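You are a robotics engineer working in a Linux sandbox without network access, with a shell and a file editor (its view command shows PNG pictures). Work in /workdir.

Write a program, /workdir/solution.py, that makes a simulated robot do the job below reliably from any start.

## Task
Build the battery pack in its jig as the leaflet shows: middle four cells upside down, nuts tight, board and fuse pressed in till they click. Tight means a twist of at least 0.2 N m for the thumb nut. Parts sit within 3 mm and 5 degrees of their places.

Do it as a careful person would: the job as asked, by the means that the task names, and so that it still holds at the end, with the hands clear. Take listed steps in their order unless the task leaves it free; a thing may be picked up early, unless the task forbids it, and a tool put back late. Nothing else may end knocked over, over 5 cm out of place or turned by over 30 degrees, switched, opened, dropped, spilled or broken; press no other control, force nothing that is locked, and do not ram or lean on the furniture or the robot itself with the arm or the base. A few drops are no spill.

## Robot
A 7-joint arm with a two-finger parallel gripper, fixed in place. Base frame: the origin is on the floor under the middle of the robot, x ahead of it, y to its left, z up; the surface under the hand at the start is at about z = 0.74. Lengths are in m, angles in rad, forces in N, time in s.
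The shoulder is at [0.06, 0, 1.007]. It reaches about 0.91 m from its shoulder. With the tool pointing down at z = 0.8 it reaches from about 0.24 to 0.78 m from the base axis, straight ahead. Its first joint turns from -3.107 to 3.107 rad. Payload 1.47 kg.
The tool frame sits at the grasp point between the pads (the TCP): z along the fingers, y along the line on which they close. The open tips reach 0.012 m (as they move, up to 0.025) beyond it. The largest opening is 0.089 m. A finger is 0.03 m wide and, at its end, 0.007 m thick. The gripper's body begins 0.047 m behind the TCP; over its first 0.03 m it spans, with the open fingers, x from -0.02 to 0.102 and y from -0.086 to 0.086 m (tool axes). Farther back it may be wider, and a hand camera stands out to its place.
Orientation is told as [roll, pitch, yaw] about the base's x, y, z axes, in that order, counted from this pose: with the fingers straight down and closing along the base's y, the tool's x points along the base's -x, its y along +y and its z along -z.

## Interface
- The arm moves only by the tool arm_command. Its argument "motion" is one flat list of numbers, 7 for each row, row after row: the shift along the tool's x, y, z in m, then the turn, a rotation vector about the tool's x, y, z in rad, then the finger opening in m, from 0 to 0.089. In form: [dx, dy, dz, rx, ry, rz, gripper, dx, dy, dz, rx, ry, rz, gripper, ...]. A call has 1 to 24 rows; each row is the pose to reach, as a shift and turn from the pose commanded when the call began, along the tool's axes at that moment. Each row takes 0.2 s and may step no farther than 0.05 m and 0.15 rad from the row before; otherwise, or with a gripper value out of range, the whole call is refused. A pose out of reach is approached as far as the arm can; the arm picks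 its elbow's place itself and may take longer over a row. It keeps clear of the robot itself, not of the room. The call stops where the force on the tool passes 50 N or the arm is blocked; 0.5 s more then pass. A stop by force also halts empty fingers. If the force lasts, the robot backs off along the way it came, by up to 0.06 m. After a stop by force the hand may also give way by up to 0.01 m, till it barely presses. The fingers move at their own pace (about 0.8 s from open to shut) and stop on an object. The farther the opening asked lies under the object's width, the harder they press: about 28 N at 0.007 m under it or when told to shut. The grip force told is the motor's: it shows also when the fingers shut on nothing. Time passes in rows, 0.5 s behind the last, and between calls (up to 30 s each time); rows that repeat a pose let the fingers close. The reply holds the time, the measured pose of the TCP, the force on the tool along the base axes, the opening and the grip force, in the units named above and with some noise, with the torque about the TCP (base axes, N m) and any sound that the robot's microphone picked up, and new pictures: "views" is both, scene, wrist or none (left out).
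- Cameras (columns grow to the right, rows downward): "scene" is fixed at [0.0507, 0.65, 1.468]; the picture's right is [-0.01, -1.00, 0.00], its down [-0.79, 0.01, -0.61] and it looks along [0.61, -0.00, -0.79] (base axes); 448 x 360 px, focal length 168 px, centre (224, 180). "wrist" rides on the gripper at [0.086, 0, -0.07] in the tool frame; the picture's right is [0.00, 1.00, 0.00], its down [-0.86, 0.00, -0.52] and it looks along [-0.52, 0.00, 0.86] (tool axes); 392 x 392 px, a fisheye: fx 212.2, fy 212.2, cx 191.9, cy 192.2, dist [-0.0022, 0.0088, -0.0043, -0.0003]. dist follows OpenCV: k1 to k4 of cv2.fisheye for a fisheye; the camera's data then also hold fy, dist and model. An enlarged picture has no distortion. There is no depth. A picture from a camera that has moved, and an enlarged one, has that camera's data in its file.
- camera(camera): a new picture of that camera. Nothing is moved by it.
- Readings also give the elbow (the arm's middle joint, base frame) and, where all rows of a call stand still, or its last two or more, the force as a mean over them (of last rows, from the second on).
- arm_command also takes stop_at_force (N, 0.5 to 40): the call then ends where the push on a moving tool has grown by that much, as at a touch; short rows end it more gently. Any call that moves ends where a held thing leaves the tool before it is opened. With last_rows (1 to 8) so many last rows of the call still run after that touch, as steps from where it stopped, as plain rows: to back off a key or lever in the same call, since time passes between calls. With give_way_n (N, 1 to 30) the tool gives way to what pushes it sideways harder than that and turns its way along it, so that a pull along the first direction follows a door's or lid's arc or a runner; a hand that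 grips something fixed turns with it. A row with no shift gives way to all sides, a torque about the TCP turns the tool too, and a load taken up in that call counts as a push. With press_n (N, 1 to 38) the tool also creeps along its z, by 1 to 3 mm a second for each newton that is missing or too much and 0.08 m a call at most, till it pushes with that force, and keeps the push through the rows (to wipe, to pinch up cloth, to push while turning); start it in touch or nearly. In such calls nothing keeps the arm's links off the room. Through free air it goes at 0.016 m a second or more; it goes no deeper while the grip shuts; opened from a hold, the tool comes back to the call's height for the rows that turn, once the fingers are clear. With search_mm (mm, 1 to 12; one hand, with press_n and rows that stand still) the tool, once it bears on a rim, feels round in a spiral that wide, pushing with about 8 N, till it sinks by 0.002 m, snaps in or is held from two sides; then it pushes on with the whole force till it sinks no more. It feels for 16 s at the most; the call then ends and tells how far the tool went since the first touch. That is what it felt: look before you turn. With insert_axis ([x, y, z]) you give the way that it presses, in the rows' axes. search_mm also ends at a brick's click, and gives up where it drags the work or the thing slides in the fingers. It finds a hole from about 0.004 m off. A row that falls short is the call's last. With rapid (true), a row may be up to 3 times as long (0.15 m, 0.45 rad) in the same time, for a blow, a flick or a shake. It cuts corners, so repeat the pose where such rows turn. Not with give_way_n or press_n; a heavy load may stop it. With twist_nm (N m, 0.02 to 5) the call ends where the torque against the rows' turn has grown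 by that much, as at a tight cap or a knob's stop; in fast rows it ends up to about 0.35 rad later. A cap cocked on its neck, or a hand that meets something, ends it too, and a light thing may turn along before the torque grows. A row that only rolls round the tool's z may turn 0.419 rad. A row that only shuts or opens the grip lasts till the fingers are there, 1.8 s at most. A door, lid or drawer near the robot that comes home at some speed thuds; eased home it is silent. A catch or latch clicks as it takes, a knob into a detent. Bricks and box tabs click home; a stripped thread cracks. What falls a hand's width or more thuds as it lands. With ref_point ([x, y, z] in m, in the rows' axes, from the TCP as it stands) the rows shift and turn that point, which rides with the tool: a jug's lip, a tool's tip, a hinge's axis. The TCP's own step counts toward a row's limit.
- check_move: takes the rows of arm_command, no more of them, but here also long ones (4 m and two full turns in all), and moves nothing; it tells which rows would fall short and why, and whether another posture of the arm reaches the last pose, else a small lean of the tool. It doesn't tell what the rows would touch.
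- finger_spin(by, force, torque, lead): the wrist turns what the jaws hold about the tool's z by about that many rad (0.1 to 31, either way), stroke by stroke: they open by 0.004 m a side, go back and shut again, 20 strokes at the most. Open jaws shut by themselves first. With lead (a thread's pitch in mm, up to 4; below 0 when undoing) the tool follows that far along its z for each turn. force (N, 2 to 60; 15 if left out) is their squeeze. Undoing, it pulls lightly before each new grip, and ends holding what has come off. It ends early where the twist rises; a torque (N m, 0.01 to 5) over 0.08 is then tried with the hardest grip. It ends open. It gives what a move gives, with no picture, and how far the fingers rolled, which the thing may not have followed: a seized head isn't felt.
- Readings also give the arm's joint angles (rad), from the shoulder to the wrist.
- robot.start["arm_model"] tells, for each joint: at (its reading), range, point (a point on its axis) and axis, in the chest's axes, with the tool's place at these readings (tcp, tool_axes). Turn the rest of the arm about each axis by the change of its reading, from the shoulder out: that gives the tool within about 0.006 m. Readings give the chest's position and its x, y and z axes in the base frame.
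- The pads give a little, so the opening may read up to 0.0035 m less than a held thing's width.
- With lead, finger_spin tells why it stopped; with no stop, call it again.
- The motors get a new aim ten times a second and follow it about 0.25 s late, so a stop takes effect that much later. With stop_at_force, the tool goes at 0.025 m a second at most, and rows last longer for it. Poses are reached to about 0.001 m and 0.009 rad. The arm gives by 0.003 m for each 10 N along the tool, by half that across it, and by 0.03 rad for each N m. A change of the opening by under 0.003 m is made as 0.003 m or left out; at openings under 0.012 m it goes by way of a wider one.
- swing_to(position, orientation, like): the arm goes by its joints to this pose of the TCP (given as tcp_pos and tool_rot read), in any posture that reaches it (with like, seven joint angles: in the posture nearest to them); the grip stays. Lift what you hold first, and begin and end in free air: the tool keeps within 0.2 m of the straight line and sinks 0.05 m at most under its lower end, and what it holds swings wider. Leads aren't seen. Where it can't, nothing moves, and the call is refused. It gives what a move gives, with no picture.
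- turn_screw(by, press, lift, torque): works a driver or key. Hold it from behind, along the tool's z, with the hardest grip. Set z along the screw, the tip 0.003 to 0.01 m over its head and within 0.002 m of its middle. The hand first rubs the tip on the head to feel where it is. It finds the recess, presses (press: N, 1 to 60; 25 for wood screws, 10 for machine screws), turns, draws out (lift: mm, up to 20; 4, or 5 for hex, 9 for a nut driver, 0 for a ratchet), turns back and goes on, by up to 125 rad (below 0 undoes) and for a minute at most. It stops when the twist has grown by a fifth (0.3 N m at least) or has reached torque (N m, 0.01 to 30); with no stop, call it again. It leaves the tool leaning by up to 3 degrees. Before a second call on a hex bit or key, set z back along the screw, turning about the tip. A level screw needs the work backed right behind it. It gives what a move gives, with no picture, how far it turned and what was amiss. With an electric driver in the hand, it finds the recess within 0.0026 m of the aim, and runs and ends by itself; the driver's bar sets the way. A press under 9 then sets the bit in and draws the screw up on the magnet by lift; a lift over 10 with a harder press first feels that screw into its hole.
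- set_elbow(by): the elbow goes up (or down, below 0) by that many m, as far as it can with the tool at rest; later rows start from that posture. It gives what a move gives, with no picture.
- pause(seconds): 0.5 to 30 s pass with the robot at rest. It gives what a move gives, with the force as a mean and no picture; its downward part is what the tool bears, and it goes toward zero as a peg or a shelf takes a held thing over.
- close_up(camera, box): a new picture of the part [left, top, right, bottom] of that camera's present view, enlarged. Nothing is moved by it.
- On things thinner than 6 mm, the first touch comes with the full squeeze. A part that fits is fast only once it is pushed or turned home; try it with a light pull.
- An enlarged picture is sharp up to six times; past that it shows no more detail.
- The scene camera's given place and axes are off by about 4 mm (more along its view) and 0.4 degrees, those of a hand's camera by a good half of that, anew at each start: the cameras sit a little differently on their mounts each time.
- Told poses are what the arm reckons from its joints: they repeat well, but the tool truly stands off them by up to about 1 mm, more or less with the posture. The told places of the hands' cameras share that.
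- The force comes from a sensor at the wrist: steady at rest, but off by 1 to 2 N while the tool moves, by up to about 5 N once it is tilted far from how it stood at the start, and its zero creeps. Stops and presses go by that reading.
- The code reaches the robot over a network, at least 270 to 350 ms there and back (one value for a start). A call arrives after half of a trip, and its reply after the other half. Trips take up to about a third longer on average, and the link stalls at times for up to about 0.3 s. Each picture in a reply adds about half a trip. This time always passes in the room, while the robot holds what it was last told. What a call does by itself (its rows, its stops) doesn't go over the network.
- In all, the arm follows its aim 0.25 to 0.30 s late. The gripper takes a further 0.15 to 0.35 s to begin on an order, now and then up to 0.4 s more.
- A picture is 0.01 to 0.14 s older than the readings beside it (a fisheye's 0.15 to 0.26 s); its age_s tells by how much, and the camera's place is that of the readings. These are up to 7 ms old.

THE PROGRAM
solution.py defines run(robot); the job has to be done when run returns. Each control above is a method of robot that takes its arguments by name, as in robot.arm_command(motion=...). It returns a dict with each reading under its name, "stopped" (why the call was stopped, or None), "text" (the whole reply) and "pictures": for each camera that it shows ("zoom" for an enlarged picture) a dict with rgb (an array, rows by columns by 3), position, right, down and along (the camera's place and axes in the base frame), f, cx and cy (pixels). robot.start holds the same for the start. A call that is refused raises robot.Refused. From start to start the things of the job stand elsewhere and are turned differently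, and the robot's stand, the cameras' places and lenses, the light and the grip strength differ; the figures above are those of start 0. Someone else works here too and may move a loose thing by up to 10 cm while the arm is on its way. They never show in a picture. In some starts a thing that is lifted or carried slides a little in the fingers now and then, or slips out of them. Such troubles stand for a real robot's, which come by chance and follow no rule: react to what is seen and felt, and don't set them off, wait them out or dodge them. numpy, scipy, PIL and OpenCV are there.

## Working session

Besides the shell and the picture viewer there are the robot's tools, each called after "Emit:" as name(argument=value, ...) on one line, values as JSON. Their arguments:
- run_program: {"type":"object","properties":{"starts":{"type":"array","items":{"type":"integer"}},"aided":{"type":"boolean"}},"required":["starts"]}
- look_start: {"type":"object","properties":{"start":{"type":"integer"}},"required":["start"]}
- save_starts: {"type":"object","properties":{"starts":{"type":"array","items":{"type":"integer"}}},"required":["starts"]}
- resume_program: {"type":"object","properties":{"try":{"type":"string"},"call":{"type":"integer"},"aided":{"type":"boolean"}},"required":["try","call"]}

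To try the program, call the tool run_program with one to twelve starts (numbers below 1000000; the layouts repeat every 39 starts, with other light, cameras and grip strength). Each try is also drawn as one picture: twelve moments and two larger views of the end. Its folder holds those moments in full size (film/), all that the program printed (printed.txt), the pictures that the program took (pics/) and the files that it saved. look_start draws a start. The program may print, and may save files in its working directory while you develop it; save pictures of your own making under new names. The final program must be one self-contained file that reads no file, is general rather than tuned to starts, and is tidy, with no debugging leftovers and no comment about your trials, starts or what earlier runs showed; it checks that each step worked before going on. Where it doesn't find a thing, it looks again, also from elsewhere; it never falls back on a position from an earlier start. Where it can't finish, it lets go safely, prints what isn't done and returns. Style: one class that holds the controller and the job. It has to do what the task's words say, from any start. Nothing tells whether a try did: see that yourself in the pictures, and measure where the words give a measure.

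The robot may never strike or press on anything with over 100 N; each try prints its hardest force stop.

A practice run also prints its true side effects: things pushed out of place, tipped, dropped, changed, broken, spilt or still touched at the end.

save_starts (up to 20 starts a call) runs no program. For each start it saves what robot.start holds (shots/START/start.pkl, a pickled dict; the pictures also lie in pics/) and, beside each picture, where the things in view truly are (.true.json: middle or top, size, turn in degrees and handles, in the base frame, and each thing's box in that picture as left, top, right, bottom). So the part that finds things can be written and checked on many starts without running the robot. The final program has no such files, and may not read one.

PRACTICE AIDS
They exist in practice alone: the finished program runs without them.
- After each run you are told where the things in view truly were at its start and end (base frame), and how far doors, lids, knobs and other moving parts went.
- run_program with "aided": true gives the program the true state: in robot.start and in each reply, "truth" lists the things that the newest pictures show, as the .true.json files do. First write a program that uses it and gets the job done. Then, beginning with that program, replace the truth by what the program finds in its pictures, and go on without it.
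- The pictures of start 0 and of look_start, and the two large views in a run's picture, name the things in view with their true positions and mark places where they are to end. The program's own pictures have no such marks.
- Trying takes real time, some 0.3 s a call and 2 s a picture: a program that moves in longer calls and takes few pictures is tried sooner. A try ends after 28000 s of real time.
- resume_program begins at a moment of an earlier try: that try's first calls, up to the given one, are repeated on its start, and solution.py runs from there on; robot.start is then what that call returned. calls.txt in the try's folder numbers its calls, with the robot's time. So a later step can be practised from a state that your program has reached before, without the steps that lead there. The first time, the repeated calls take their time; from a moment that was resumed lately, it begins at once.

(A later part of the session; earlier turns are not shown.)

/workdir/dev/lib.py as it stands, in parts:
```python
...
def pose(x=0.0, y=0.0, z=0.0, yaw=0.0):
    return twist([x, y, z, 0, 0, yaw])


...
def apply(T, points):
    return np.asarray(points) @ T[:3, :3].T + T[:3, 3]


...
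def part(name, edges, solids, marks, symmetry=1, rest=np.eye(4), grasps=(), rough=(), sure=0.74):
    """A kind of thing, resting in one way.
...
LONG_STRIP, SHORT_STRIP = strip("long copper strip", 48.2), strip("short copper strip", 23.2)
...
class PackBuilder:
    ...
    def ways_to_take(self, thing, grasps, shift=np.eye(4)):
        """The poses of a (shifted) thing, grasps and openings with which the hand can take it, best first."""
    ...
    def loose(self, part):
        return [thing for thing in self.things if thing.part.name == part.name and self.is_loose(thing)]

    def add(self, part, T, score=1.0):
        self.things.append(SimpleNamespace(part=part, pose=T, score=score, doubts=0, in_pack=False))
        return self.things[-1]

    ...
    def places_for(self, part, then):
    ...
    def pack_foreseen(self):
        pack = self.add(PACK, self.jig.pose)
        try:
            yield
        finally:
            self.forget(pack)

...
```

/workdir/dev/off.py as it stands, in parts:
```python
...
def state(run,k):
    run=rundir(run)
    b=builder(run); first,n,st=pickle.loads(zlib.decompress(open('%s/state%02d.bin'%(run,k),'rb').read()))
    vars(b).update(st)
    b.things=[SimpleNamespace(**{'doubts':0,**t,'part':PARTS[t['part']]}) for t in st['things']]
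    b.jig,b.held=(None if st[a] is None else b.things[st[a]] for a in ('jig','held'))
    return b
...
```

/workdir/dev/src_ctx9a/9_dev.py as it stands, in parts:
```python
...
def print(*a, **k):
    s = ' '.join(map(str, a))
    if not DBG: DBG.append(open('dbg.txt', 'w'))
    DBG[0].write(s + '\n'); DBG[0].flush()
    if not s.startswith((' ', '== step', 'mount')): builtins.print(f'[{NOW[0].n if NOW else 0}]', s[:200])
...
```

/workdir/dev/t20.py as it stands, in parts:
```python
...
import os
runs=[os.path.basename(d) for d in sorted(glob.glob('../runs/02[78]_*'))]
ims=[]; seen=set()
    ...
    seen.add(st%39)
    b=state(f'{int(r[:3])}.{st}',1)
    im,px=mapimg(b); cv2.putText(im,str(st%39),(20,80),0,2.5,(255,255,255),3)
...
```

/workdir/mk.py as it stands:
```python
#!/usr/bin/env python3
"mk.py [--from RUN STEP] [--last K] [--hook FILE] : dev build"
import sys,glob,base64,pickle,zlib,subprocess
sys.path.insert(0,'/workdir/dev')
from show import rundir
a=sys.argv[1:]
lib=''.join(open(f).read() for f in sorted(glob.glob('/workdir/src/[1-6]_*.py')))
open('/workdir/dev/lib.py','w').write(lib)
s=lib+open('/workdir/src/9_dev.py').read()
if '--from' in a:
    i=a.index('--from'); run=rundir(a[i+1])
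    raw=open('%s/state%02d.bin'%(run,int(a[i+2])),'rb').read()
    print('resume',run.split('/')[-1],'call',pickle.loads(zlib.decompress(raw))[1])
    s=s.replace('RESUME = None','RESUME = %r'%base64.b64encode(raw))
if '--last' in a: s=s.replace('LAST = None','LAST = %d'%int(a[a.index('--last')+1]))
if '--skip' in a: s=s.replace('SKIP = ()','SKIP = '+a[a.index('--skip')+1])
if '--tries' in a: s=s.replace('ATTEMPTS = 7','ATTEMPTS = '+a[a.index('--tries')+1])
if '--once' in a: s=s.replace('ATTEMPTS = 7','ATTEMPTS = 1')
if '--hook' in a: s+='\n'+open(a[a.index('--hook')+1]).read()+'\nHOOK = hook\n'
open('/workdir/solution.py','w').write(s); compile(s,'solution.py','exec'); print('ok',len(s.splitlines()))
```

View /workdir/runs/031_start47/film.png

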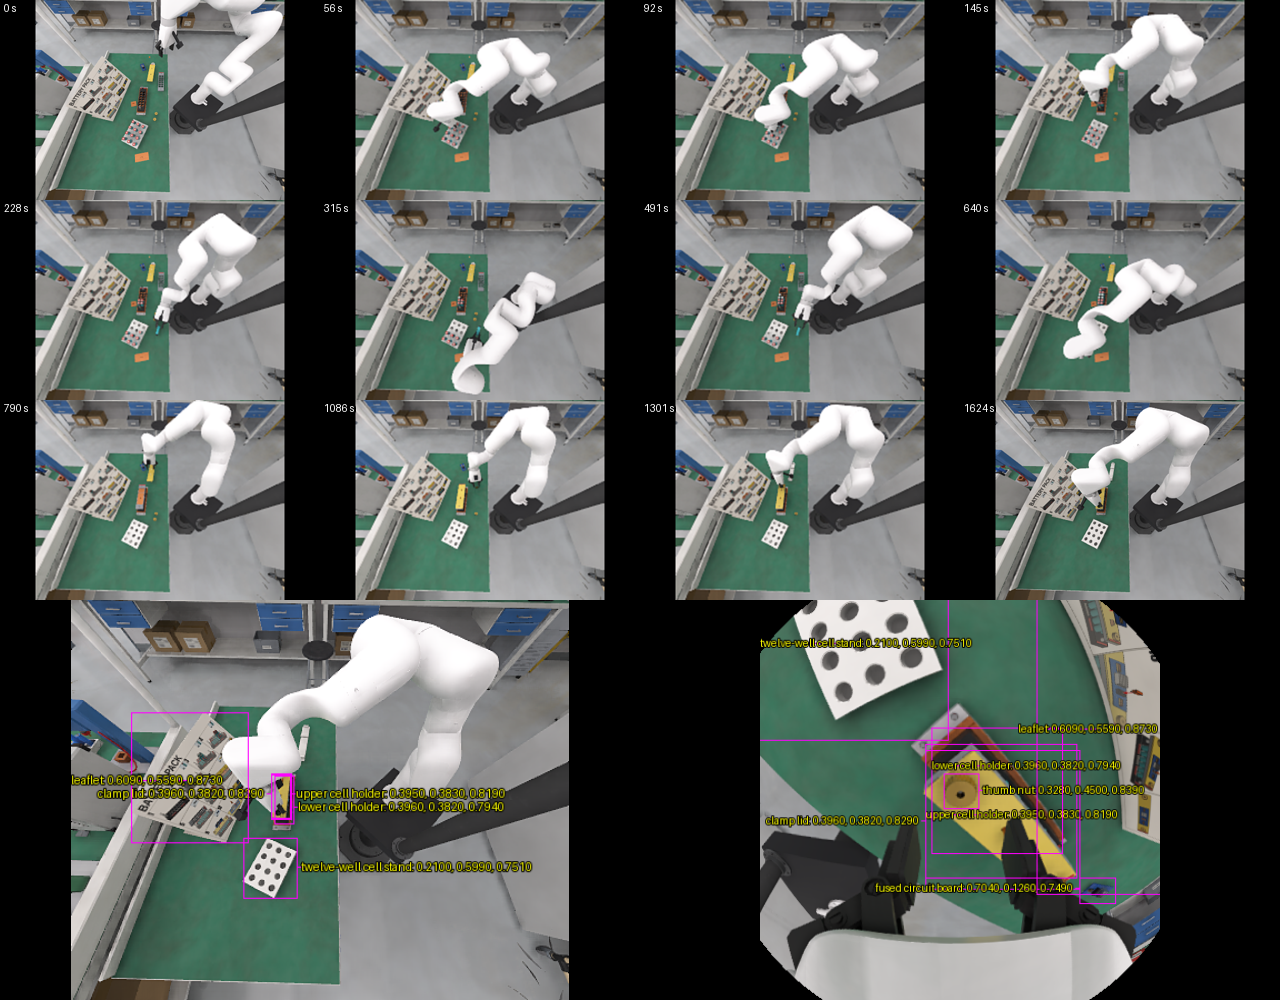

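```bash
cd /workdir/dev; cat > t25.py <<'E'
from off import *
import os
seen=set()
for r in [os.path.basename(d) for d in sorted(glob.glob('../runs/02[78]_*'))]:
    st=int(r.split('start')[-1])
    if st%39 in seen: continue
    seen.add(st%39)
    b=state(f'{int(r[:3])}.{st}',1); out=[]
    for t in b.loose(LONG_STRIP)+b.loose(SHORT_STRIP):
        with b.pack_foreseen(): cramped=not any(b.ways_to_take(t,t.part.grasps))
        if cramped:
            G=t.part.grasps+t.part.rough; w=next(b.ways_to_take(t,G),None); spot=None
            if w:
                b.held,b.grasp=t,w[1]; t0=time.time()
                with b.pack_foreseen(): spot=next(b.places_for(t.part,t.part.grasps),None)
                b.held=None
            out.append((t.part.name[:5],apply(inv(b.jig.pose),t.pose[:3,3])[:2].round(3).tolist(),w and [g is w[1] for g in G].index(True),None if spot is None else apply(inv(b.jig.pose),spot[:3,3])[:2].round(2).tolist()))
    print(st%39,out)
E
python3 t25.py
```

```text
1 []
11 []
13 [('short', [0.011, 0.081], None, None)]
14 []
16 [('long ', [-0.07, -0.084], 0, [-0.39, -0.16])]
17 []
18 []
19 [('long ', [-0.124, 0.085], 0, [-0.04, -0.13])]
4 []
5 []
6 [('long ', [0.03, 0.078], 0, [0.19, -0.15])]
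8 []
0 [('long ', [-0.11, 0.081], 0, [0.22, 0.07])]
2 [('short', [-0.024, 0.069], 0, [0.18, 0.1])]
3 []
7 []
9 []
10 []
12 [('short', [-0.035, 0.082], 2, [0.1, -0.16])]
15 []
```

```bash
cd /workdir; ./mk.py
```

```text
ok 2078
```

Emit:
run_program(starts=[41,46,43,44,50,53,55,56,57,58,78,91], aided=true)

```text
start 41: the program ran to its end; ended at 1447 s after 664 calls; force stops 0; side effects: none; picture: runs/032_start41/film.png
truly, at the start (base frame, m): round cell middle [0.099, 0.587, 0.779], turned -116.0 degrees; round cell middle [0.128, 0.557, 0.779], turned -69.0 degrees; round cell middle [0.157, 0.526, 0.779], turned -22.0 degrees; round cell middle [0.186, 0.496, 0.779], turned -115.0 degrees; round cell middle [0.13, 0.616, 0.779], turned -68.0 degrees; round cell middle [0.159, 0.586, 0.779], turned -21.0 degrees; round cell middle [0.188, 0.555, 0.779], turned -114.0 degrees; round cell middle [0.217, 0.525, 0.779], turned -67.0 degrees; round cell middle [0.219, 0.734, 0.775], turned -152.0 degrees; round cell middle [0.189, 0.615, 0.779], turned -113.0 degrees; round cell middle [0.218, 0.584, 0.779], turned -66.0 degrees; round cell middle [0.247, 0.554, 0.779], turned -19.0 degrees; upper cell holder middle [0.482, 0.062, 0.747], turned -30.0 degrees; long copper strip middle [0.256, 0.298, 0.75], turned 121.0 degrees; short copper strip middle [0.395, 0.484, 0.75], turned 51.0 degrees; clamp lid middle [0.53, 0.177, 0.76], turned -45.0 degrees
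truly, at the end (base frame, m): upper cell holder middle [0.36, 0.418, 0.819], turned -45.0 degrees; long copper strip middle [0.343, 0.437, 0.834], turned -45.0 degrees; short copper strip middle [0.395, 0.382, 0.834], turned 135.0 degrees; clamp lid middle [0.36, 0.418, 0.829], turned -45.0 degrees; thumb nut middle [0.293, 0.486, 0.839], turned 18.0 degrees; thumb nut middle [0.428, 0.35, 0.839], turned -152.0 degrees; fused circuit board middle [0.369, 0.41, 0.841], turned -45.0 degrees; flat fuse middle [0.381, 0.399, 0.849], turned -46.0 degrees; lower cell holder middle [0.36, 0.418, 0.794], turned -45.0 degrees; leaflet middle [0.546, 0.601, 0.873], turned -40.0 degrees; lid rest middle [0.552, 0.156, 0.749], turned -45.0 degrees; twelve-well cell stand middle [0.173, 0.571, 0.751], turned -46.0 degrees
[173] cell 6: the cell slipped out of the fingers
[284] cell 8: the cell slipped out of the fingers
[373] cell 11: the cell slipped out of the fingers
[662] == end call 662 t 1445.6 cpu 49

start 46: the program ran to its end; ended at 1427 s after 613 calls; force stops 0; side effects: none; picture: runs/032_start46/film.png
truly, at the start (base frame, m): round cell middle [0.061, 0.583, 0.779], turned -121.0 degrees; round cell middle [0.087, 0.551, 0.779], turned -74.0 degrees; round cell middle [0.114, 0.518, 0.779], turned -27.0 degrees; round cell middle [0.141, 0.486, 0.779], turned -120.0 degrees; round cell middle [0.093, 0.61, 0.779], turned -73.0 degrees; round cell middle [0.12, 0.577, 0.779], turned -26.0 degrees; round cell middle [0.146, 0.545, 0.779], turned -119.0 degrees; round cell middle [0.173, 0.513, 0.779], turned -72.0 degrees; round cell middle [0.263, 0.645, 0.775], turned 132.0 degrees; round cell middle [0.288, 0.582, 0.775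], turned 99.0 degrees; round cell middle [0.179, 0.572, 0.779], turned -71.0 degrees; round cell middle [0.205, 0.539, 0.779], turned -24.0 degrees; upper cell holder middle [0.561, -0.024, 0.747], turned -55.0 degrees; long copper strip middle [0.264, 0.358, 0.75], turned -94.0 degrees; short copper strip middle [0.416, 0.468, 0.75], turned 135.0 degrees; clamp lid middle [0.519, 0.209, 0.76], turned -40.0 degrees
truly, at the end (base frame, m): upper cell holder middle [0.36, 0.418, 0.819], turned -45.0 degrees; long copper strip middle [0.342, 0.435, 0.834], turned 135.0 degrees; short copper strip middle [0.396, 0.381, 0.834], turned -45.0 degrees; clamp lid middle [0.36, 0.417, 0.829], turned -45.0 degrees; thumb nut middle [0.428, 0.349, 0.839], turned -115.0 degrees; thumb nut middle [0.292, 0.485, 0.839], turned -2.0 degrees; fused circuit board middle [0.369, 0.408, 0.841], turned -45.0 degrees; flat fuse middle [0.38, 0.397, 0.849], turned 135.0 degrees; lower cell holder middle [0.36, 0.417, 0.794], turned -45.0 degrees; leaflet middle [0.539, 0.627, 0.873], turned -33.0 degrees; lid rest middle [0.542, 0.19, 0.749], turned -40.0 degrees; twelve-well cell stand middle [0.133, 0.561, 0.751], turned -51.0 degrees
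[566] fuse: the fingers didn't close on the fuse
[611] == end call 611 t 1425.3 cpu 48

start 43: the program ran to its end; ended at 1560 s after 706 calls; force stops 0; side effects: none; picture: runs/032_start43/film.png
truly, at the start (base frame, m): round cell middle [0.327, 0.622, 0.779], turned -121.0 degrees; round cell middle [0.353, 0.589, 0.779], turned -74.0 degrees; round cell middle [0.38, 0.557, 0.779], turned -27.0 degrees; round cell middle [0.406, 0.524, 0.779], turned -120.0 degrees; round cell middle [0.36, 0.648, 0.779], turned -73.0 degrees; round cell middle [0.386, 0.616, 0.779], turned -26.0 degrees; round cell middle [0.412, 0.583, 0.779], turned -119.0 degrees; round cell middle [0.439, 0.55, 0.779], turned -72.0 degrees; round cell middle [0.392, 0.675, 0.779], turned -25.0 degrees; round cell middle [0.419, 0.642, 0.779], turned -118.0 degrees; round cell middle [0.445, 0.609, 0.779], turned -71.0 degrees; round cell middle [0.471, 0.577, 0.779], turned -24.0 degrees; upper cell holder middle [0.588, 0.082, 0.747], turned -43.0 degrees; long copper strip middle [0.454, 0.324, 0.75], turned -111.0 degrees; short copper strip middle [0.651, 0.247, 0.75], turned 81.0 degrees; clamp lid middle [0.762, 0.125, 0.76], turned -36.0 degrees
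truly, at the end (base frame, m): upper cell holder middle [0.538, 0.381, 0.819], turned -45.0 degrees; long copper strip middle [0.52, 0.397, 0.834], turned -45.0 degrees; short copper strip middle [0.573, 0.344, 0.834], turned -45.0 degrees; clamp lid middle [0.537, 0.381, 0.829], turned -45.0 degrees; thumb nut middle [0.469, 0.449, 0.839], turned 37.0 degrees; thumb nut middle [0.605, 0.313, 0.839], turned -59.0 degrees; fused circuit board middle [0.546, 0.372, 0.841], turned -45.0 degrees; flat fuse middle [0.557, 0.361, 0.849], turned -45.0 degrees; lower cell holder middle [0.537, 0.381, 0.794], turned -45.0 degrees; leaflet middle [0.732, 0.457, 0.873], turned -56.0 degrees; twelve-well cell stand middle [0.399, 0.599, 0.751], turned -51.0 degrees; lid rest middle [0.786, 0.107, 0.749], turned -36.0 degrees
[588] circuit board: the circuit board hasn't clicked home
[625] circuit board: the circuit board hasn't clicked home
[702] == end call 702 t 1559.1 cpu 48

start 44: the program ran to its end; ended at 1416 s after 609 calls; force stops 0; side effects: none; picture: runs/032_start44/film.png
truly, at the start (base frame, m): round cell middle [0.078, 0.565, 0.779], turned -94.0 degrees; round cell middle [0.116, 0.548, 0.779], turned -47.0 degrees; round cell middle [0.154, 0.531, 0.779], turned 0.0 degrees; round cell middle [0.193, 0.513, 0.779], turned -93.0 degrees; round cell middle [0.095, 0.604, 0.779], turned -46.0 degrees; round cell middle [0.133, 0.586, 0.779], turned 1.0 degrees; round cell middle [0.171, 0.569, 0.779], turned -92.0 degrees; round cell middle [0.21, 0.552, 0.779], turned -45.0 degrees; round cell middle [0.112, 0.642, 0.779], turned 2.0 degrees; round cell middle [0.15, 0.625, 0.779], turned -91.0 degrees; round cell middle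 [0.189, 0.607, 0.779], turned -44.0 degrees; round cell middle [0.227, 0.59, 0.779], turned 3.0 degrees; upper cell holder middle [0.481, 0.03, 0.747], turned -46.0 degrees; long copper strip middle [0.255, 0.303, 0.75], turned 75.0 degrees; short copper strip middle [0.362, 0.267, 0.75], turned 152.0 degrees; clamp lid middle [0.586, 0.104, 0.76], turned -41.0 degrees
truly, at the end (base frame, m): upper cell holder middle [0.396, 0.381, 0.819], turned -45.0 degrees; long copper strip middle [0.379, 0.399, 0.834], turned -45.0 degrees; short copper strip middle [0.432, 0.345, 0.834], turned -45.0 degrees; clamp lid middle [0.397, 0.38, 0.829], turned -45.0 degrees; thumb nut middle [0.464, 0.313, 0.839], turned -97.0 degrees; thumb nut middle [0.328, 0.449, 0.839], turned 118.0 degrees; fused circuit board middle [0.405, 0.372, 0.841], turned -45.0 degrees; flat fuse middle [0.417, 0.36, 0.849], turned -44.0 degrees; lower cell holder middle [0.396, 0.381, 0.794], turned -45.0 degrees; leaflet middle [0.622, 0.57, 0.873], turned -47.0 degrees; lid rest middle [0.609, 0.084, 0.749], turned -41.0 degrees; twelve-well cell stand middle [0.152, 0.578, 0.751], turned -24.0 degrees
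[609] == end call 609 t 1415.2 cpu 48

start 50: the program ran to its end; ended at 1445 s after 612 calls; force stops 0; side effects: none; picture: runs/032_start50/film.png
truly, at the start (base frame, m): round cell middle [0.517, 0.094, 0.779], turned -167.0 degrees; round cell middle [0.512, 0.053, 0.779], turned -120.0 degrees; round cell middle [0.507, 0.011, 0.779], turned -73.0 degrees; round cell middle [0.503, -0.031, 0.779], turned -166.0 degrees; round cell middle [0.559, 0.09, 0.779], turned -119.0 degrees; round cell middle [0.554, 0.048, 0.779], turned -72.0 degrees; round cell middle [0.549, 0.006, 0.779], turned -165.0 degrees; round cell middle [0.544, -0.036, 0.779], turned -118.0 degrees; round cell middle [0.765, 0.055, 0.775], turned -180.0 degrees; round cell middle [0.596, 0.043, 0.779], turned -164.0 degrees; round cell middle [0.591, 0.001, 0.779], turned -117.0 degrees; round cell middle [0.586, -0.04, 0.779], turned -70.0 degrees; upper cell holder middle [0.444, -0.549, 0.747], turned -77.0 degrees; long copper strip middle [0.419, -0.318, 0.75], turned 122.0 degrees; short copper strip middle [0.528, -0.324, 0.75], turned 180.0 degrees; clamp lid middle [0.549, -0.503, 0.76], turned -94.0 degrees
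truly, at the end (base frame, m): upper cell holder middle [0.6, -0.21, 0.819], turned -90.0 degrees; long copper strip middle [0.6, -0.185, 0.834], turned 90.0 degrees; short copper strip middle [0.6, -0.261, 0.834], turned -90.0 degrees; clamp lid middle [0.6, -0.21, 0.829], turned -90.0 degrees; thumb nut middle [0.6, -0.114, 0.839], turned -29.0 degrees; thumb nut middle [0.6, -0.306, 0.839], turned 12.0 degrees; fused circuit board middle [0.6, -0.223, 0.841], turned -90.0 degrees; flat fuse middle [0.6, -0.239, 0.849], turned -89.0 degrees; lower cell holder middle [0.6, -0.21, 0.794], turned -90.0 degrees; leaflet middle [0.884, -0.25, 0.873], turned -104.0 degrees; lid rest middle [0.547, -0.533, 0.749], turned -94.0 degrees; twelve-well cell stand middle [0.552, 0.027, 0.751], turned -97.0 degrees
[612] == end call 612 t 1443.2 cpu 46

start 53: the program ran to its end; ended at 1444 s after 615 calls; force stops 0; side effects: none; picture: runs/032_start53/film.png
truly, at the start (base frame, m): round cell middle [0.065, 0.616, 0.779], turned -113.0 degrees; round cell middle [0.095, 0.588, 0.779], turned -66.0 degrees; round cell middle [0.126, 0.559, 0.779], turned -19.0 degrees; round cell middle [0.157, 0.53, 0.779], turned -112.0 degrees; round cell middle [0.093, 0.647, 0.779], turned -65.0 degrees; round cell middle [0.124, 0.618, 0.779], turned -18.0 degrees; round cell middle [0.155, 0.59, 0.779], turned -111.0 degrees; round cell middle [0.185, 0.561, 0.779], turned -64.0 degrees; round cell middle [0.233, 0.676, 0.775], turned -139.0 degrees; round cell middle [0.153, 0.649, 0.779], turned -110.0 degrees; round cell middle [0.183, 0.62, 0.779], turned -63.0 degrees; round cell middle [0.293, 0.566, 0.775], turned 49.0 degrees; upper cell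 holder middle [0.455, 0.05, 0.747], turned -45.0 degrees; long copper strip middle [0.261, 0.379, 0.75], turned -139.0 degrees; short copper strip middle [0.364, 0.29, 0.75], turned -62.0 degrees; clamp lid middle [0.564, 0.151, 0.76], turned -37.0 degrees
truly, at the end (base frame, m): upper cell holder middle [0.36, 0.418, 0.819], turned -45.0 degrees; long copper strip middle [0.342, 0.436, 0.834], turned 135.0 degrees; short copper strip middle [0.395, 0.382, 0.834], turned -45.0 degrees; clamp lid middle [0.361, 0.418, 0.829], turned -45.0 degrees; thumb nut middle [0.428, 0.35, 0.839], turned -84.0 degrees; thumb nut middle [0.293, 0.486, 0.839], turned 72.0 degrees; fused circuit board middle [0.37, 0.409, 0.841], turned -45.0 degrees; flat fuse middle [0.381, 0.398, 0.849], turned -46.0 degrees; lower cell holder middle [0.36, 0.418, 0.794], turned -45.0 degrees; leaflet middle [0.587, 0.569, 0.873], turned -37.0 degrees; lid rest middle [0.588, 0.133, 0.749], turned -37.0 degrees; twelve-well cell stand middle [0.139, 0.604, 0.751], turned -43.0 degrees
[613] == end call 613 t 1442.7 cpu 59

start 55: the program ran to its end; ended at 1881 s after 931 calls; force stops 2, the hardest at 53 N; side effects: none; picture: runs/032_start55/film.png
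truly, at the start (base frame, m): round cell middle [0.135, 0.652, 0.779], turned -125.0 degrees; round cell middle [0.159, 0.617, 0.779], turned -78.0 degrees; round cell middle [0.183, 0.583, 0.779], turned -31.0 degrees; round cell middle [0.208, 0.549, 0.779], turned -124.0 degrees; round cell middle [0.169, 0.676, 0.779], turned -77.0 degrees; round cell middle [0.218, 0.607, 0.779], turned -123.0 degrees; round cell middle [0.242, 0.573, 0.779], turned -76.0 degrees; round cell middle [0.296, 0.785, 0.775], turned -61.0 degrees; round cell middle [0.228, 0.666, 0.779], turned -122.0 degrees; round cell middle [0.252, 0.631, 0.779], turned -75.0 degrees; round cell middle [0.276, 0.597, 0.779], turned -28.0 degrees; upper cell holder middle [0.51, 0.092, 0.747], turned -50.0 degrees; long copper strip middle [0.323, 0.406, 0.75], turned 140.0 degrees; short copper strip middle [0.349, 0.253, 0.75], turned 81.0 degrees; clamp lid middle [0.552, 0.184, 0.76], turned -45.0 degrees; thumb nut middle [0.126, 0.507, 0.747], turned -12.0 degrees
truly, at the end (base frame, m): long copper strip middle [0.414, 0.436, 0.834], turned -45.0 degrees; short copper strip middle [0.467, 0.382, 0.834], turned -45.0 degrees; clamp lid middle [0.431, 0.418, 0.829], turned -45.0 degrees; thumb nut middle [0.364, 0.485, 0.839], turned 65.0 degrees; thumb nut middle [0.499, 0.349, 0.839], turned 53.0 degrees; fused circuit board middle [0.44, 0.409, 0.841], turned -45.0 degrees; flat fuse middle [0.452, 0.398, 0.849], turned -45.0 degrees; lower cell holder middle [0.431, 0.417, 0.794], turned -45.0 degrees; leaflet middle [0.582, 0.657, 0.873], turned -39.0 degrees; lid rest middle [0.574, 0.162, 0.749], turned -45.0 degrees; twelve-well cell stand middle [0.206, 0.624, 0.751], turned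 -55.0 degrees
[525] circuit board: the fingers didn't close on the circuit board
[584] fuse: there is no clear way to a pose
[650] fuse: the fuse doesn't go in
[752] fuse: the fuse doesn't go in
[836] fuse: the fuse doesn't go in
[920] == end call 920 t 1880.2 cpu 58

start 56: the program ran to its end; ended at 1392 s after 582 calls; force stops 0; side effects: none; picture: runs/032_start56/film.png
truly, at the start (base frame, m): round cell middle [0.117, 0.589, 0.779], turned -137.0 degrees; round cell middle [0.133, 0.55, 0.779], turned -90.0 degrees; round cell middle [0.149, 0.511, 0.779], turned -43.0 degrees; round cell middle [0.165, 0.472, 0.779], turned -136.0 degrees; round cell middle [0.156, 0.605, 0.779], turned -89.0 degrees; round cell middle [0.172, 0.566, 0.779], turned -42.0 degrees; round cell middle [0.188, 0.527, 0.779], turned -135.0 degrees; round cell middle [0.204, 0.488, 0.779], turned -88.0 degrees; round cell middle [0.194, 0.621, 0.779], turned -41.0 degrees; round cell middle [0.21, 0.582, 0.779], turned -134.0 degrees; round cell middle [0.227, 0.543, 0.779], turned -87.0 degrees; round cell middle [0.243, 0.504, 0.779], turned -40.0 degrees; upper cell holder middle [0.454, 0.118, 0.747], turned -50.0 degrees; long copper strip middle [0.264, 0.38, 0.75], turned -26.0 degrees; short copper strip middle [0.369, 0.274, 0.75], turned -20.0 degrees; clamp lid middle [0.55, 0.178, 0.76], turned -46.0 degrees
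truly, at the end (base frame, m): long copper strip middle [0.377, 0.4, 0.834], turned 135.0 degrees; short copper strip middle [0.431, 0.347, 0.834], turned -45.0 degrees; clamp lid middle [0.396, 0.382, 0.829], turned -45.0 degrees; thumb nut middle [0.328, 0.449, 0.839], turned 33.0 degrees; thumb nut middle [0.463, 0.314, 0.839], turned 81.0 degrees; fused circuit board middle [0.404, 0.373, 0.841], turned -45.0 degrees; flat fuse middle [0.416, 0.362, 0.849], turned -45.0 degrees; lower cell holder middle [0.396, 0.381, 0.794], turned -45.0 degrees; leaflet middle [0.612, 0.533, 0.873], turned -32.0 degrees; lid rest middle [0.571, 0.157, 0.749], turned -46.0 degrees; twelve-well cell stand middle [0.18, 0.546, 0.751], turned -67.0 degrees
[581] == end call 581 t 1391.3 cpu 52

start 57: the program ran to its end; ended at 1438 s after 608 calls; force stops 0; side effects: none; picture: runs/032_start57/film.png
truly, at the start (base frame, m): round cell middle [0.073, 0.565, 0.779], turned -115.0 degrees; round cell middle [0.103, 0.535, 0.779], turned -68.0 degrees; round cell middle [0.133, 0.506, 0.779], turned -21.0 degrees; round cell middle [0.163, 0.476, 0.779], turned -114.0 degrees; round cell middle [0.103, 0.595, 0.779], turned -67.0 degrees; round cell middle [0.132, 0.565, 0.779], turned -20.0 degrees; round cell middle [0.162, 0.536, 0.779], turned -113.0 degrees; round cell middle [0.192, 0.506, 0.779], turned -66.0 degrees; round cell middle [0.259, 0.804, 0.775], turned -71.0 degrees; round cell middle [0.162, 0.595, 0.779], turned -112.0 degrees; round cell middle [0.192, 0.566, 0.779], turned -65.0 degrees; round cell middle [0.222, 0.536, 0.779], turned -18.0 degrees; upper cell holder middle [0.358, 0.159, 0.747], turned 141.0 degrees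; long copper strip middle [0.21, 0.356, 0.75], turned 25.0 degrees; short copper strip middle [0.572, 0.319, 0.75], turned -57.0 degrees; clamp lid middle [0.408, 0.243, 0.76], turned -43.0 degrees
truly, at the end (base frame, m): upper cell holder middle [0.36, 0.417, 0.819], turned -45.0 degrees; long copper strip middle [0.343, 0.436, 0.834], turned 135.0 degrees; short copper strip middle [0.396, 0.382, 0.834], turned 135.0 degrees; clamp lid middle [0.361, 0.417, 0.829], turned -45.0 degrees; thumb nut middle [0.292, 0.485, 0.839], turned 21.0 degrees; thumb nut middle [0.429, 0.35, 0.839], turned 37.0 degrees; fused circuit board middle [0.369, 0.409, 0.841], turned -45.0 degrees; flat fuse middle [0.381, 0.398, 0.849], turned -45.0 degrees; lower cell holder middle [0.361, 0.417, 0.794], turned -45.0 degrees; leaflet middle [0.495, 0.61, 0.873], turned -44.0 degrees; lid rest middle [0.43, 0.223, 0.749], turned -43.0 degrees; twelve-well cell stand middle [0.147, 0.55, 0.751], turned -45.0 degrees
[280] cell 10: the cell slipped out of the fingers
[462] second nut: the thumb nut slipped out of the fingers
[607] == end call 607 t 1437.0 cpu 54

start 58: the program ran to its end; ended at 1708 s after 813 calls; force stops 0; side effects: none; picture: runs/032_start58/film.png
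truly, at the start (base frame, m): round cell middle [0.592, 0.309, 0.779], turned -168.0 degrees; round cell middle [0.586, 0.267, 0.779], turned -121.0 degrees; round cell middle [0.58, 0.225, 0.779], turned -74.0 degrees; round cell middle [0.574, 0.184, 0.779], turned -167.0 degrees; round cell middle [0.634, 0.303, 0.779], turned -120.0 degrees; round cell middle [0.628, 0.261, 0.779], turned -73.0 degrees; round cell middle [0.622, 0.219, 0.779], turned -166.0 degrees; round cell middle [0.616, 0.178, 0.779], turned -119.0 degrees; round cell middle [0.835, 0.239, 0.775], turned 161.0 degrees; round cell middle [0.669, 0.255, 0.779], turned -165.0 degrees; round cell middle [0.663, 0.213, 0.779], turned -118.0 degrees; round cell middle [0.657, 0.172, 0.779], turned -71.0 degrees; upper cell holder middle [0.494, -0.454, 0.747], turned 86.0 degrees; long copper strip middle [0.735, 0.065, 0.75], turned 103.0 degrees; short copper strip middle [0.532, -0.134, 0.75], turned 130.0 degrees; clamp lid middle [0.6, -0.35, 0.76], turned -90.0 degrees
truly, at the end (base frame, m): upper cell holder middle [0.65, -0.06, 0.819], turned -90.0 degrees; long copper strip middle [0.648, -0.036, 0.834], turned 90.0 degrees; short copper strip middle [0.648, -0.111, 0.834], turned 90.0 degrees; clamp lid middle [0.649, -0.059, 0.829], turned -90.0 degrees; thumb nut middle [0.649, 0.036, 0.839], turned 12.0 degrees; thumb nut middle [0.649, -0.156, 0.839], turned 93.0 degrees; fused circuit board middle [0.647, -0.074, 0.841], turned -90.0 degrees; lower cell holder middle [0.649, -0.06, 0.794], turned -90.0 degrees; leaflet middle [0.898, -0.06, 0.873], turned -90.0 degrees; twelve-well cell stand middle [0.625, 0.24, 0.751], turned -98.0 degrees; lid rest middle [0.6, -0.38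, 0.749], turned -90.0 degrees
[598] circuit board: the circuit board hasn't clicked home
[634] circuit board: the circuit board hasn't clicked home
[669] circuit board: the circuit board hasn't clicked home
[704] circuit board: the circuit board hasn't clicked home
[739] circuit board: the circuit board hasn't clicked home
[774] circuit board: the circuit board hasn't clicked home
[811] circuit board: the circuit board hasn't clicked home
[813] == end call 813 t 1706.9 cpu 52

start 78: the program ran to its end; ended at 1438 s after 641 calls; force stops 0; side effects: none; picture: runs/032_start78/film.png
truly, at the start (base frame, m): round cell middle [0.093, 0.596, 0.779], turned -106.0 degrees; round cell middle [0.127, 0.572, 0.779], turned -59.0 degrees; round cell middle [0.162, 0.547, 0.779], turned -12.0 degrees; round cell middle [0.196, 0.522, 0.779], turned -105.0 degrees; round cell middle [0.118, 0.63, 0.779], turned -58.0 degrees; round cell middle [0.152, 0.606, 0.779], turned -11.0 degrees; round cell middle [0.186, 0.581, 0.779], turned -104.0 degrees; round cell middle [0.22, 0.556, 0.779], turned -57.0 degrees; round cell middle [0.143, 0.664, 0.779], turned -10.0 degrees; round cell middle [0.177, 0.64, 0.779], turned -103.0 degrees; round cell middle [0.211, 0.615, 0.779], turned -56.0 degrees; round cell middle [0.245, 0.59, 0.779], turned -9.0 degrees; upper cell holder middle [0.539, 0.018, 0.747], turned 132.0 degrees; long copper strip middle [0.378, 0.516, 0.75], turned 134.0 degrees; short copper strip middle [0.393, 0.2, 0.75], turned -179.0 degrees; clamp lid middle [0.566, 0.155, 0.76], turned -38.0 degrees
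truly, at the end (base frame, m): round cell middle [0.396, 0.364, 0.789], turned -105.0 degrees; round cell middle [0.431, 0.329, 0.789], turned -12.0 degrees; upper cell holder middle [0.395, 0.382, 0.819], turned -45.0 degrees; long copper strip middle [0.376, 0.401, 0.834], turned -45.0 degrees; short copper strip middle [0.43, 0.347, 0.834], turned -45.0 degrees; clamp lid middle [0.395, 0.382, 0.829], turned -45.0 degrees; thumb nut middle [0.327, 0.45, 0.839], turned -130.0 degrees; thumb nut middle [0.463, 0.314, 0.839], turned -175.0 degrees; fused circuit board middle [0.404, 0.373, 0.841], turned -45.0 degrees; flat fuse middle [0.416, 0.362, 0.849], turned -46.0 degrees; lower cell holder middle [0.395, 0.382, 0.794], turned -45.0 degrees; leaflet middle [0.583, 0.577, 0.873], turned -49.0 degrees; lid rest middle [0.59, 0.137, 0.749], turned -38.0 degrees; twelve-well cell stand middle [0.169, 0.593, 0.751], turned -36.0 degrees
[376] upper cell holder: the fingers met something on their way down to the upper cell holder
[639] == end call 639 t 1437.1 cpu 47

start 91: the program ran to its end; ended at 1436 s after 616 calls; force stops 0; side effects: none; picture: runs/032_start91/film.png
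truly, at the start (base frame, m): round cell middle [0.154, 0.683, 0.779], turned -123.0 degrees; round cell middle [0.179, 0.649, 0.779], turned -76.0 degrees; round cell middle [0.205, 0.615, 0.779], turned -29.0 degrees; round cell middle [0.23, 0.582, 0.779], turned -122.0 degrees; round cell middle [0.188, 0.708, 0.779], turned -75.0 degrees; round cell middle [0.213, 0.674, 0.779], turned -28.0 degrees; round cell middle [0.238, 0.641, 0.779], turned -121.0 degrees; round cell middle [0.263, 0.607, 0.779], turned -74.0 degrees; round cell middle [0.222, 0.733, 0.779], turned -27.0 degrees; round cell middle [0.247, 0.699, 0.779], turned -120.0 degrees; round cell middle [0.272, 0.666, 0.779], turned -73.0 degrees; round cell middle [0.297, 0.632, 0.779], turned -26.0 degrees; upper cell holder middle [0.744, -0.006, 0.747], turned -132.0 degrees; long copper strip middle [0.333, 0.366, 0.75], turned 72.0 degrees; short copper strip middle [0.493, 0.467, 0.75], turned 90.0 degrees; clamp lid middle [0.642, 0.244, 0.76], turned -40.0 degrees
truly, at the end (base frame, m): upper cell holder middle [0.431, 0.416, 0.819], turned -45.0 degrees; long copper strip middle [0.412, 0.433, 0.834], turned -45.0 degrees; short copper strip middle [0.466, 0.381, 0.834], turned -45.0 degrees; clamp lid middle [0.431, 0.416, 0.829], turned -45.0 degrees; thumb nut middle [0.363, 0.485, 0.839], turned 12.0 degrees; thumb nut middle [0.499, 0.349, 0.839], turned 118.0 degrees; fused circuit board middle [0.439, 0.408, 0.841], turned -45.0 degrees; flat fuse middle [0.45, 0.396, 0.849], turned -45.0 degrees; lower cell holder middle [0.431, 0.417, 0.794], turned -45.0 degrees; leaflet middle [0.548, 0.657, 0.873], turned -41.0 degrees; lid rest middle [0.665, 0.225, 0.749], turned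 -40.0 degrees; twelve-well cell stand middle [0.226, 0.657, 0.751], turned -53.0 degrees
[176] cell 6: the cell slipped out of the fingers
[615] == end call 615 t 1435.0 cpu 48
```

```bash
cd /workdir; ls; wc -l src/*; ls runs 2>/dev/null | tail -20; cat lg.sh sum.sh
```

```text
__pycache__
build.sh
dev
lg.sh
mk.py
mont.py
ov.py
pics
runs
shots
solution.py
src
start0
sum.sh
   235 src/1_geom.py
   301 src/2_parts.py
   293 src/3_vision.py
   253 src/4_arm.py
   297 src/5_see.py
   575 src/6_job.py
   124 src/9_dev.py
  2078 total
028_start48
028_start49
028_start51
028_start52
028_start54
029_start42
030_start42
031_start47
032_start41
032_start43
032_start44
032_start46
032_start50
032_start53
032_start55
032_start56
032_start57
032_start58
032_start78
032_start91
#!/bin/bash
# lg.sh RUN FROM TO : compact log
python3 - "$@" <<'P'
import sys,re,ast; sys.path.insert(0,'/workdir/dev')
from show import rundir
import numpy as np
a,b=int(sys.argv[2]),int(sys.argv[3]); on=False
for l in open(rundir(sys.argv[1])+'/log.txt'):
    if l[0]=='#':
        if on and 'cell' not in l: print(l.rstrip())
        continue
    n,name,rest=l.split(' ',2); on=a<=int(n)<=b
    if not on: continue
    o,r=rest.split(' -> '); r=ast.literal_eval(r.strip()); o=ast.literal_eval(o)
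    if 'tcp_pos' not in r: print(n,name); continue
    op=o.pop('last',[None])[-1]
    for k in ('position','orientation','like','insert_axis'): o.pop(k,None)
    print(n,name[:5],''.join(f'{k[:7]}={v} ' for k,v in o.items()),'op',op,r['tcp_pos'],np.degrees(r['tool_rot']).round().astype(int).tolist(),'F',r['contact_force'],'gap',r['finger_gap'],(r.get('stopped') or '')[:60].replace('stopped in row','STOP').replace('the force on the tool ',''),r.get('heard',''))
P
#!/bin/bash
# sum.sh RUN : anomalies of a dev run
for d in runs/$1_start*; do echo "== $d $(grep -c snap $d/dbg.txt) snaps; $(grep -E '^   plug [0-9]+ \[' $d/dbg.txt | tail -1 | tr -s ' ') grip $(grep -o "'gripper_force': [0-9.]*" $d/log.txt | awk '{print $2}' | sort -n | tail -1); $(grep -E '^   push' $d/dbg.txt | tr -s ' ' | sed 's/\[0[^]]*\]//' | grep True | tr '\n' ' ')"
grep -E "insert|share 0\.[0-4]|tumbled|fingertips|crack|too hard|passed|blocked" $d/dbg.txt | grep -v "probe 0 0 short -\?0.00[012]\|probe 0 0 short -\?0.0$\|drop 0.01 probe 0 0\|hold tumbled" | cut -c1-150; done
```

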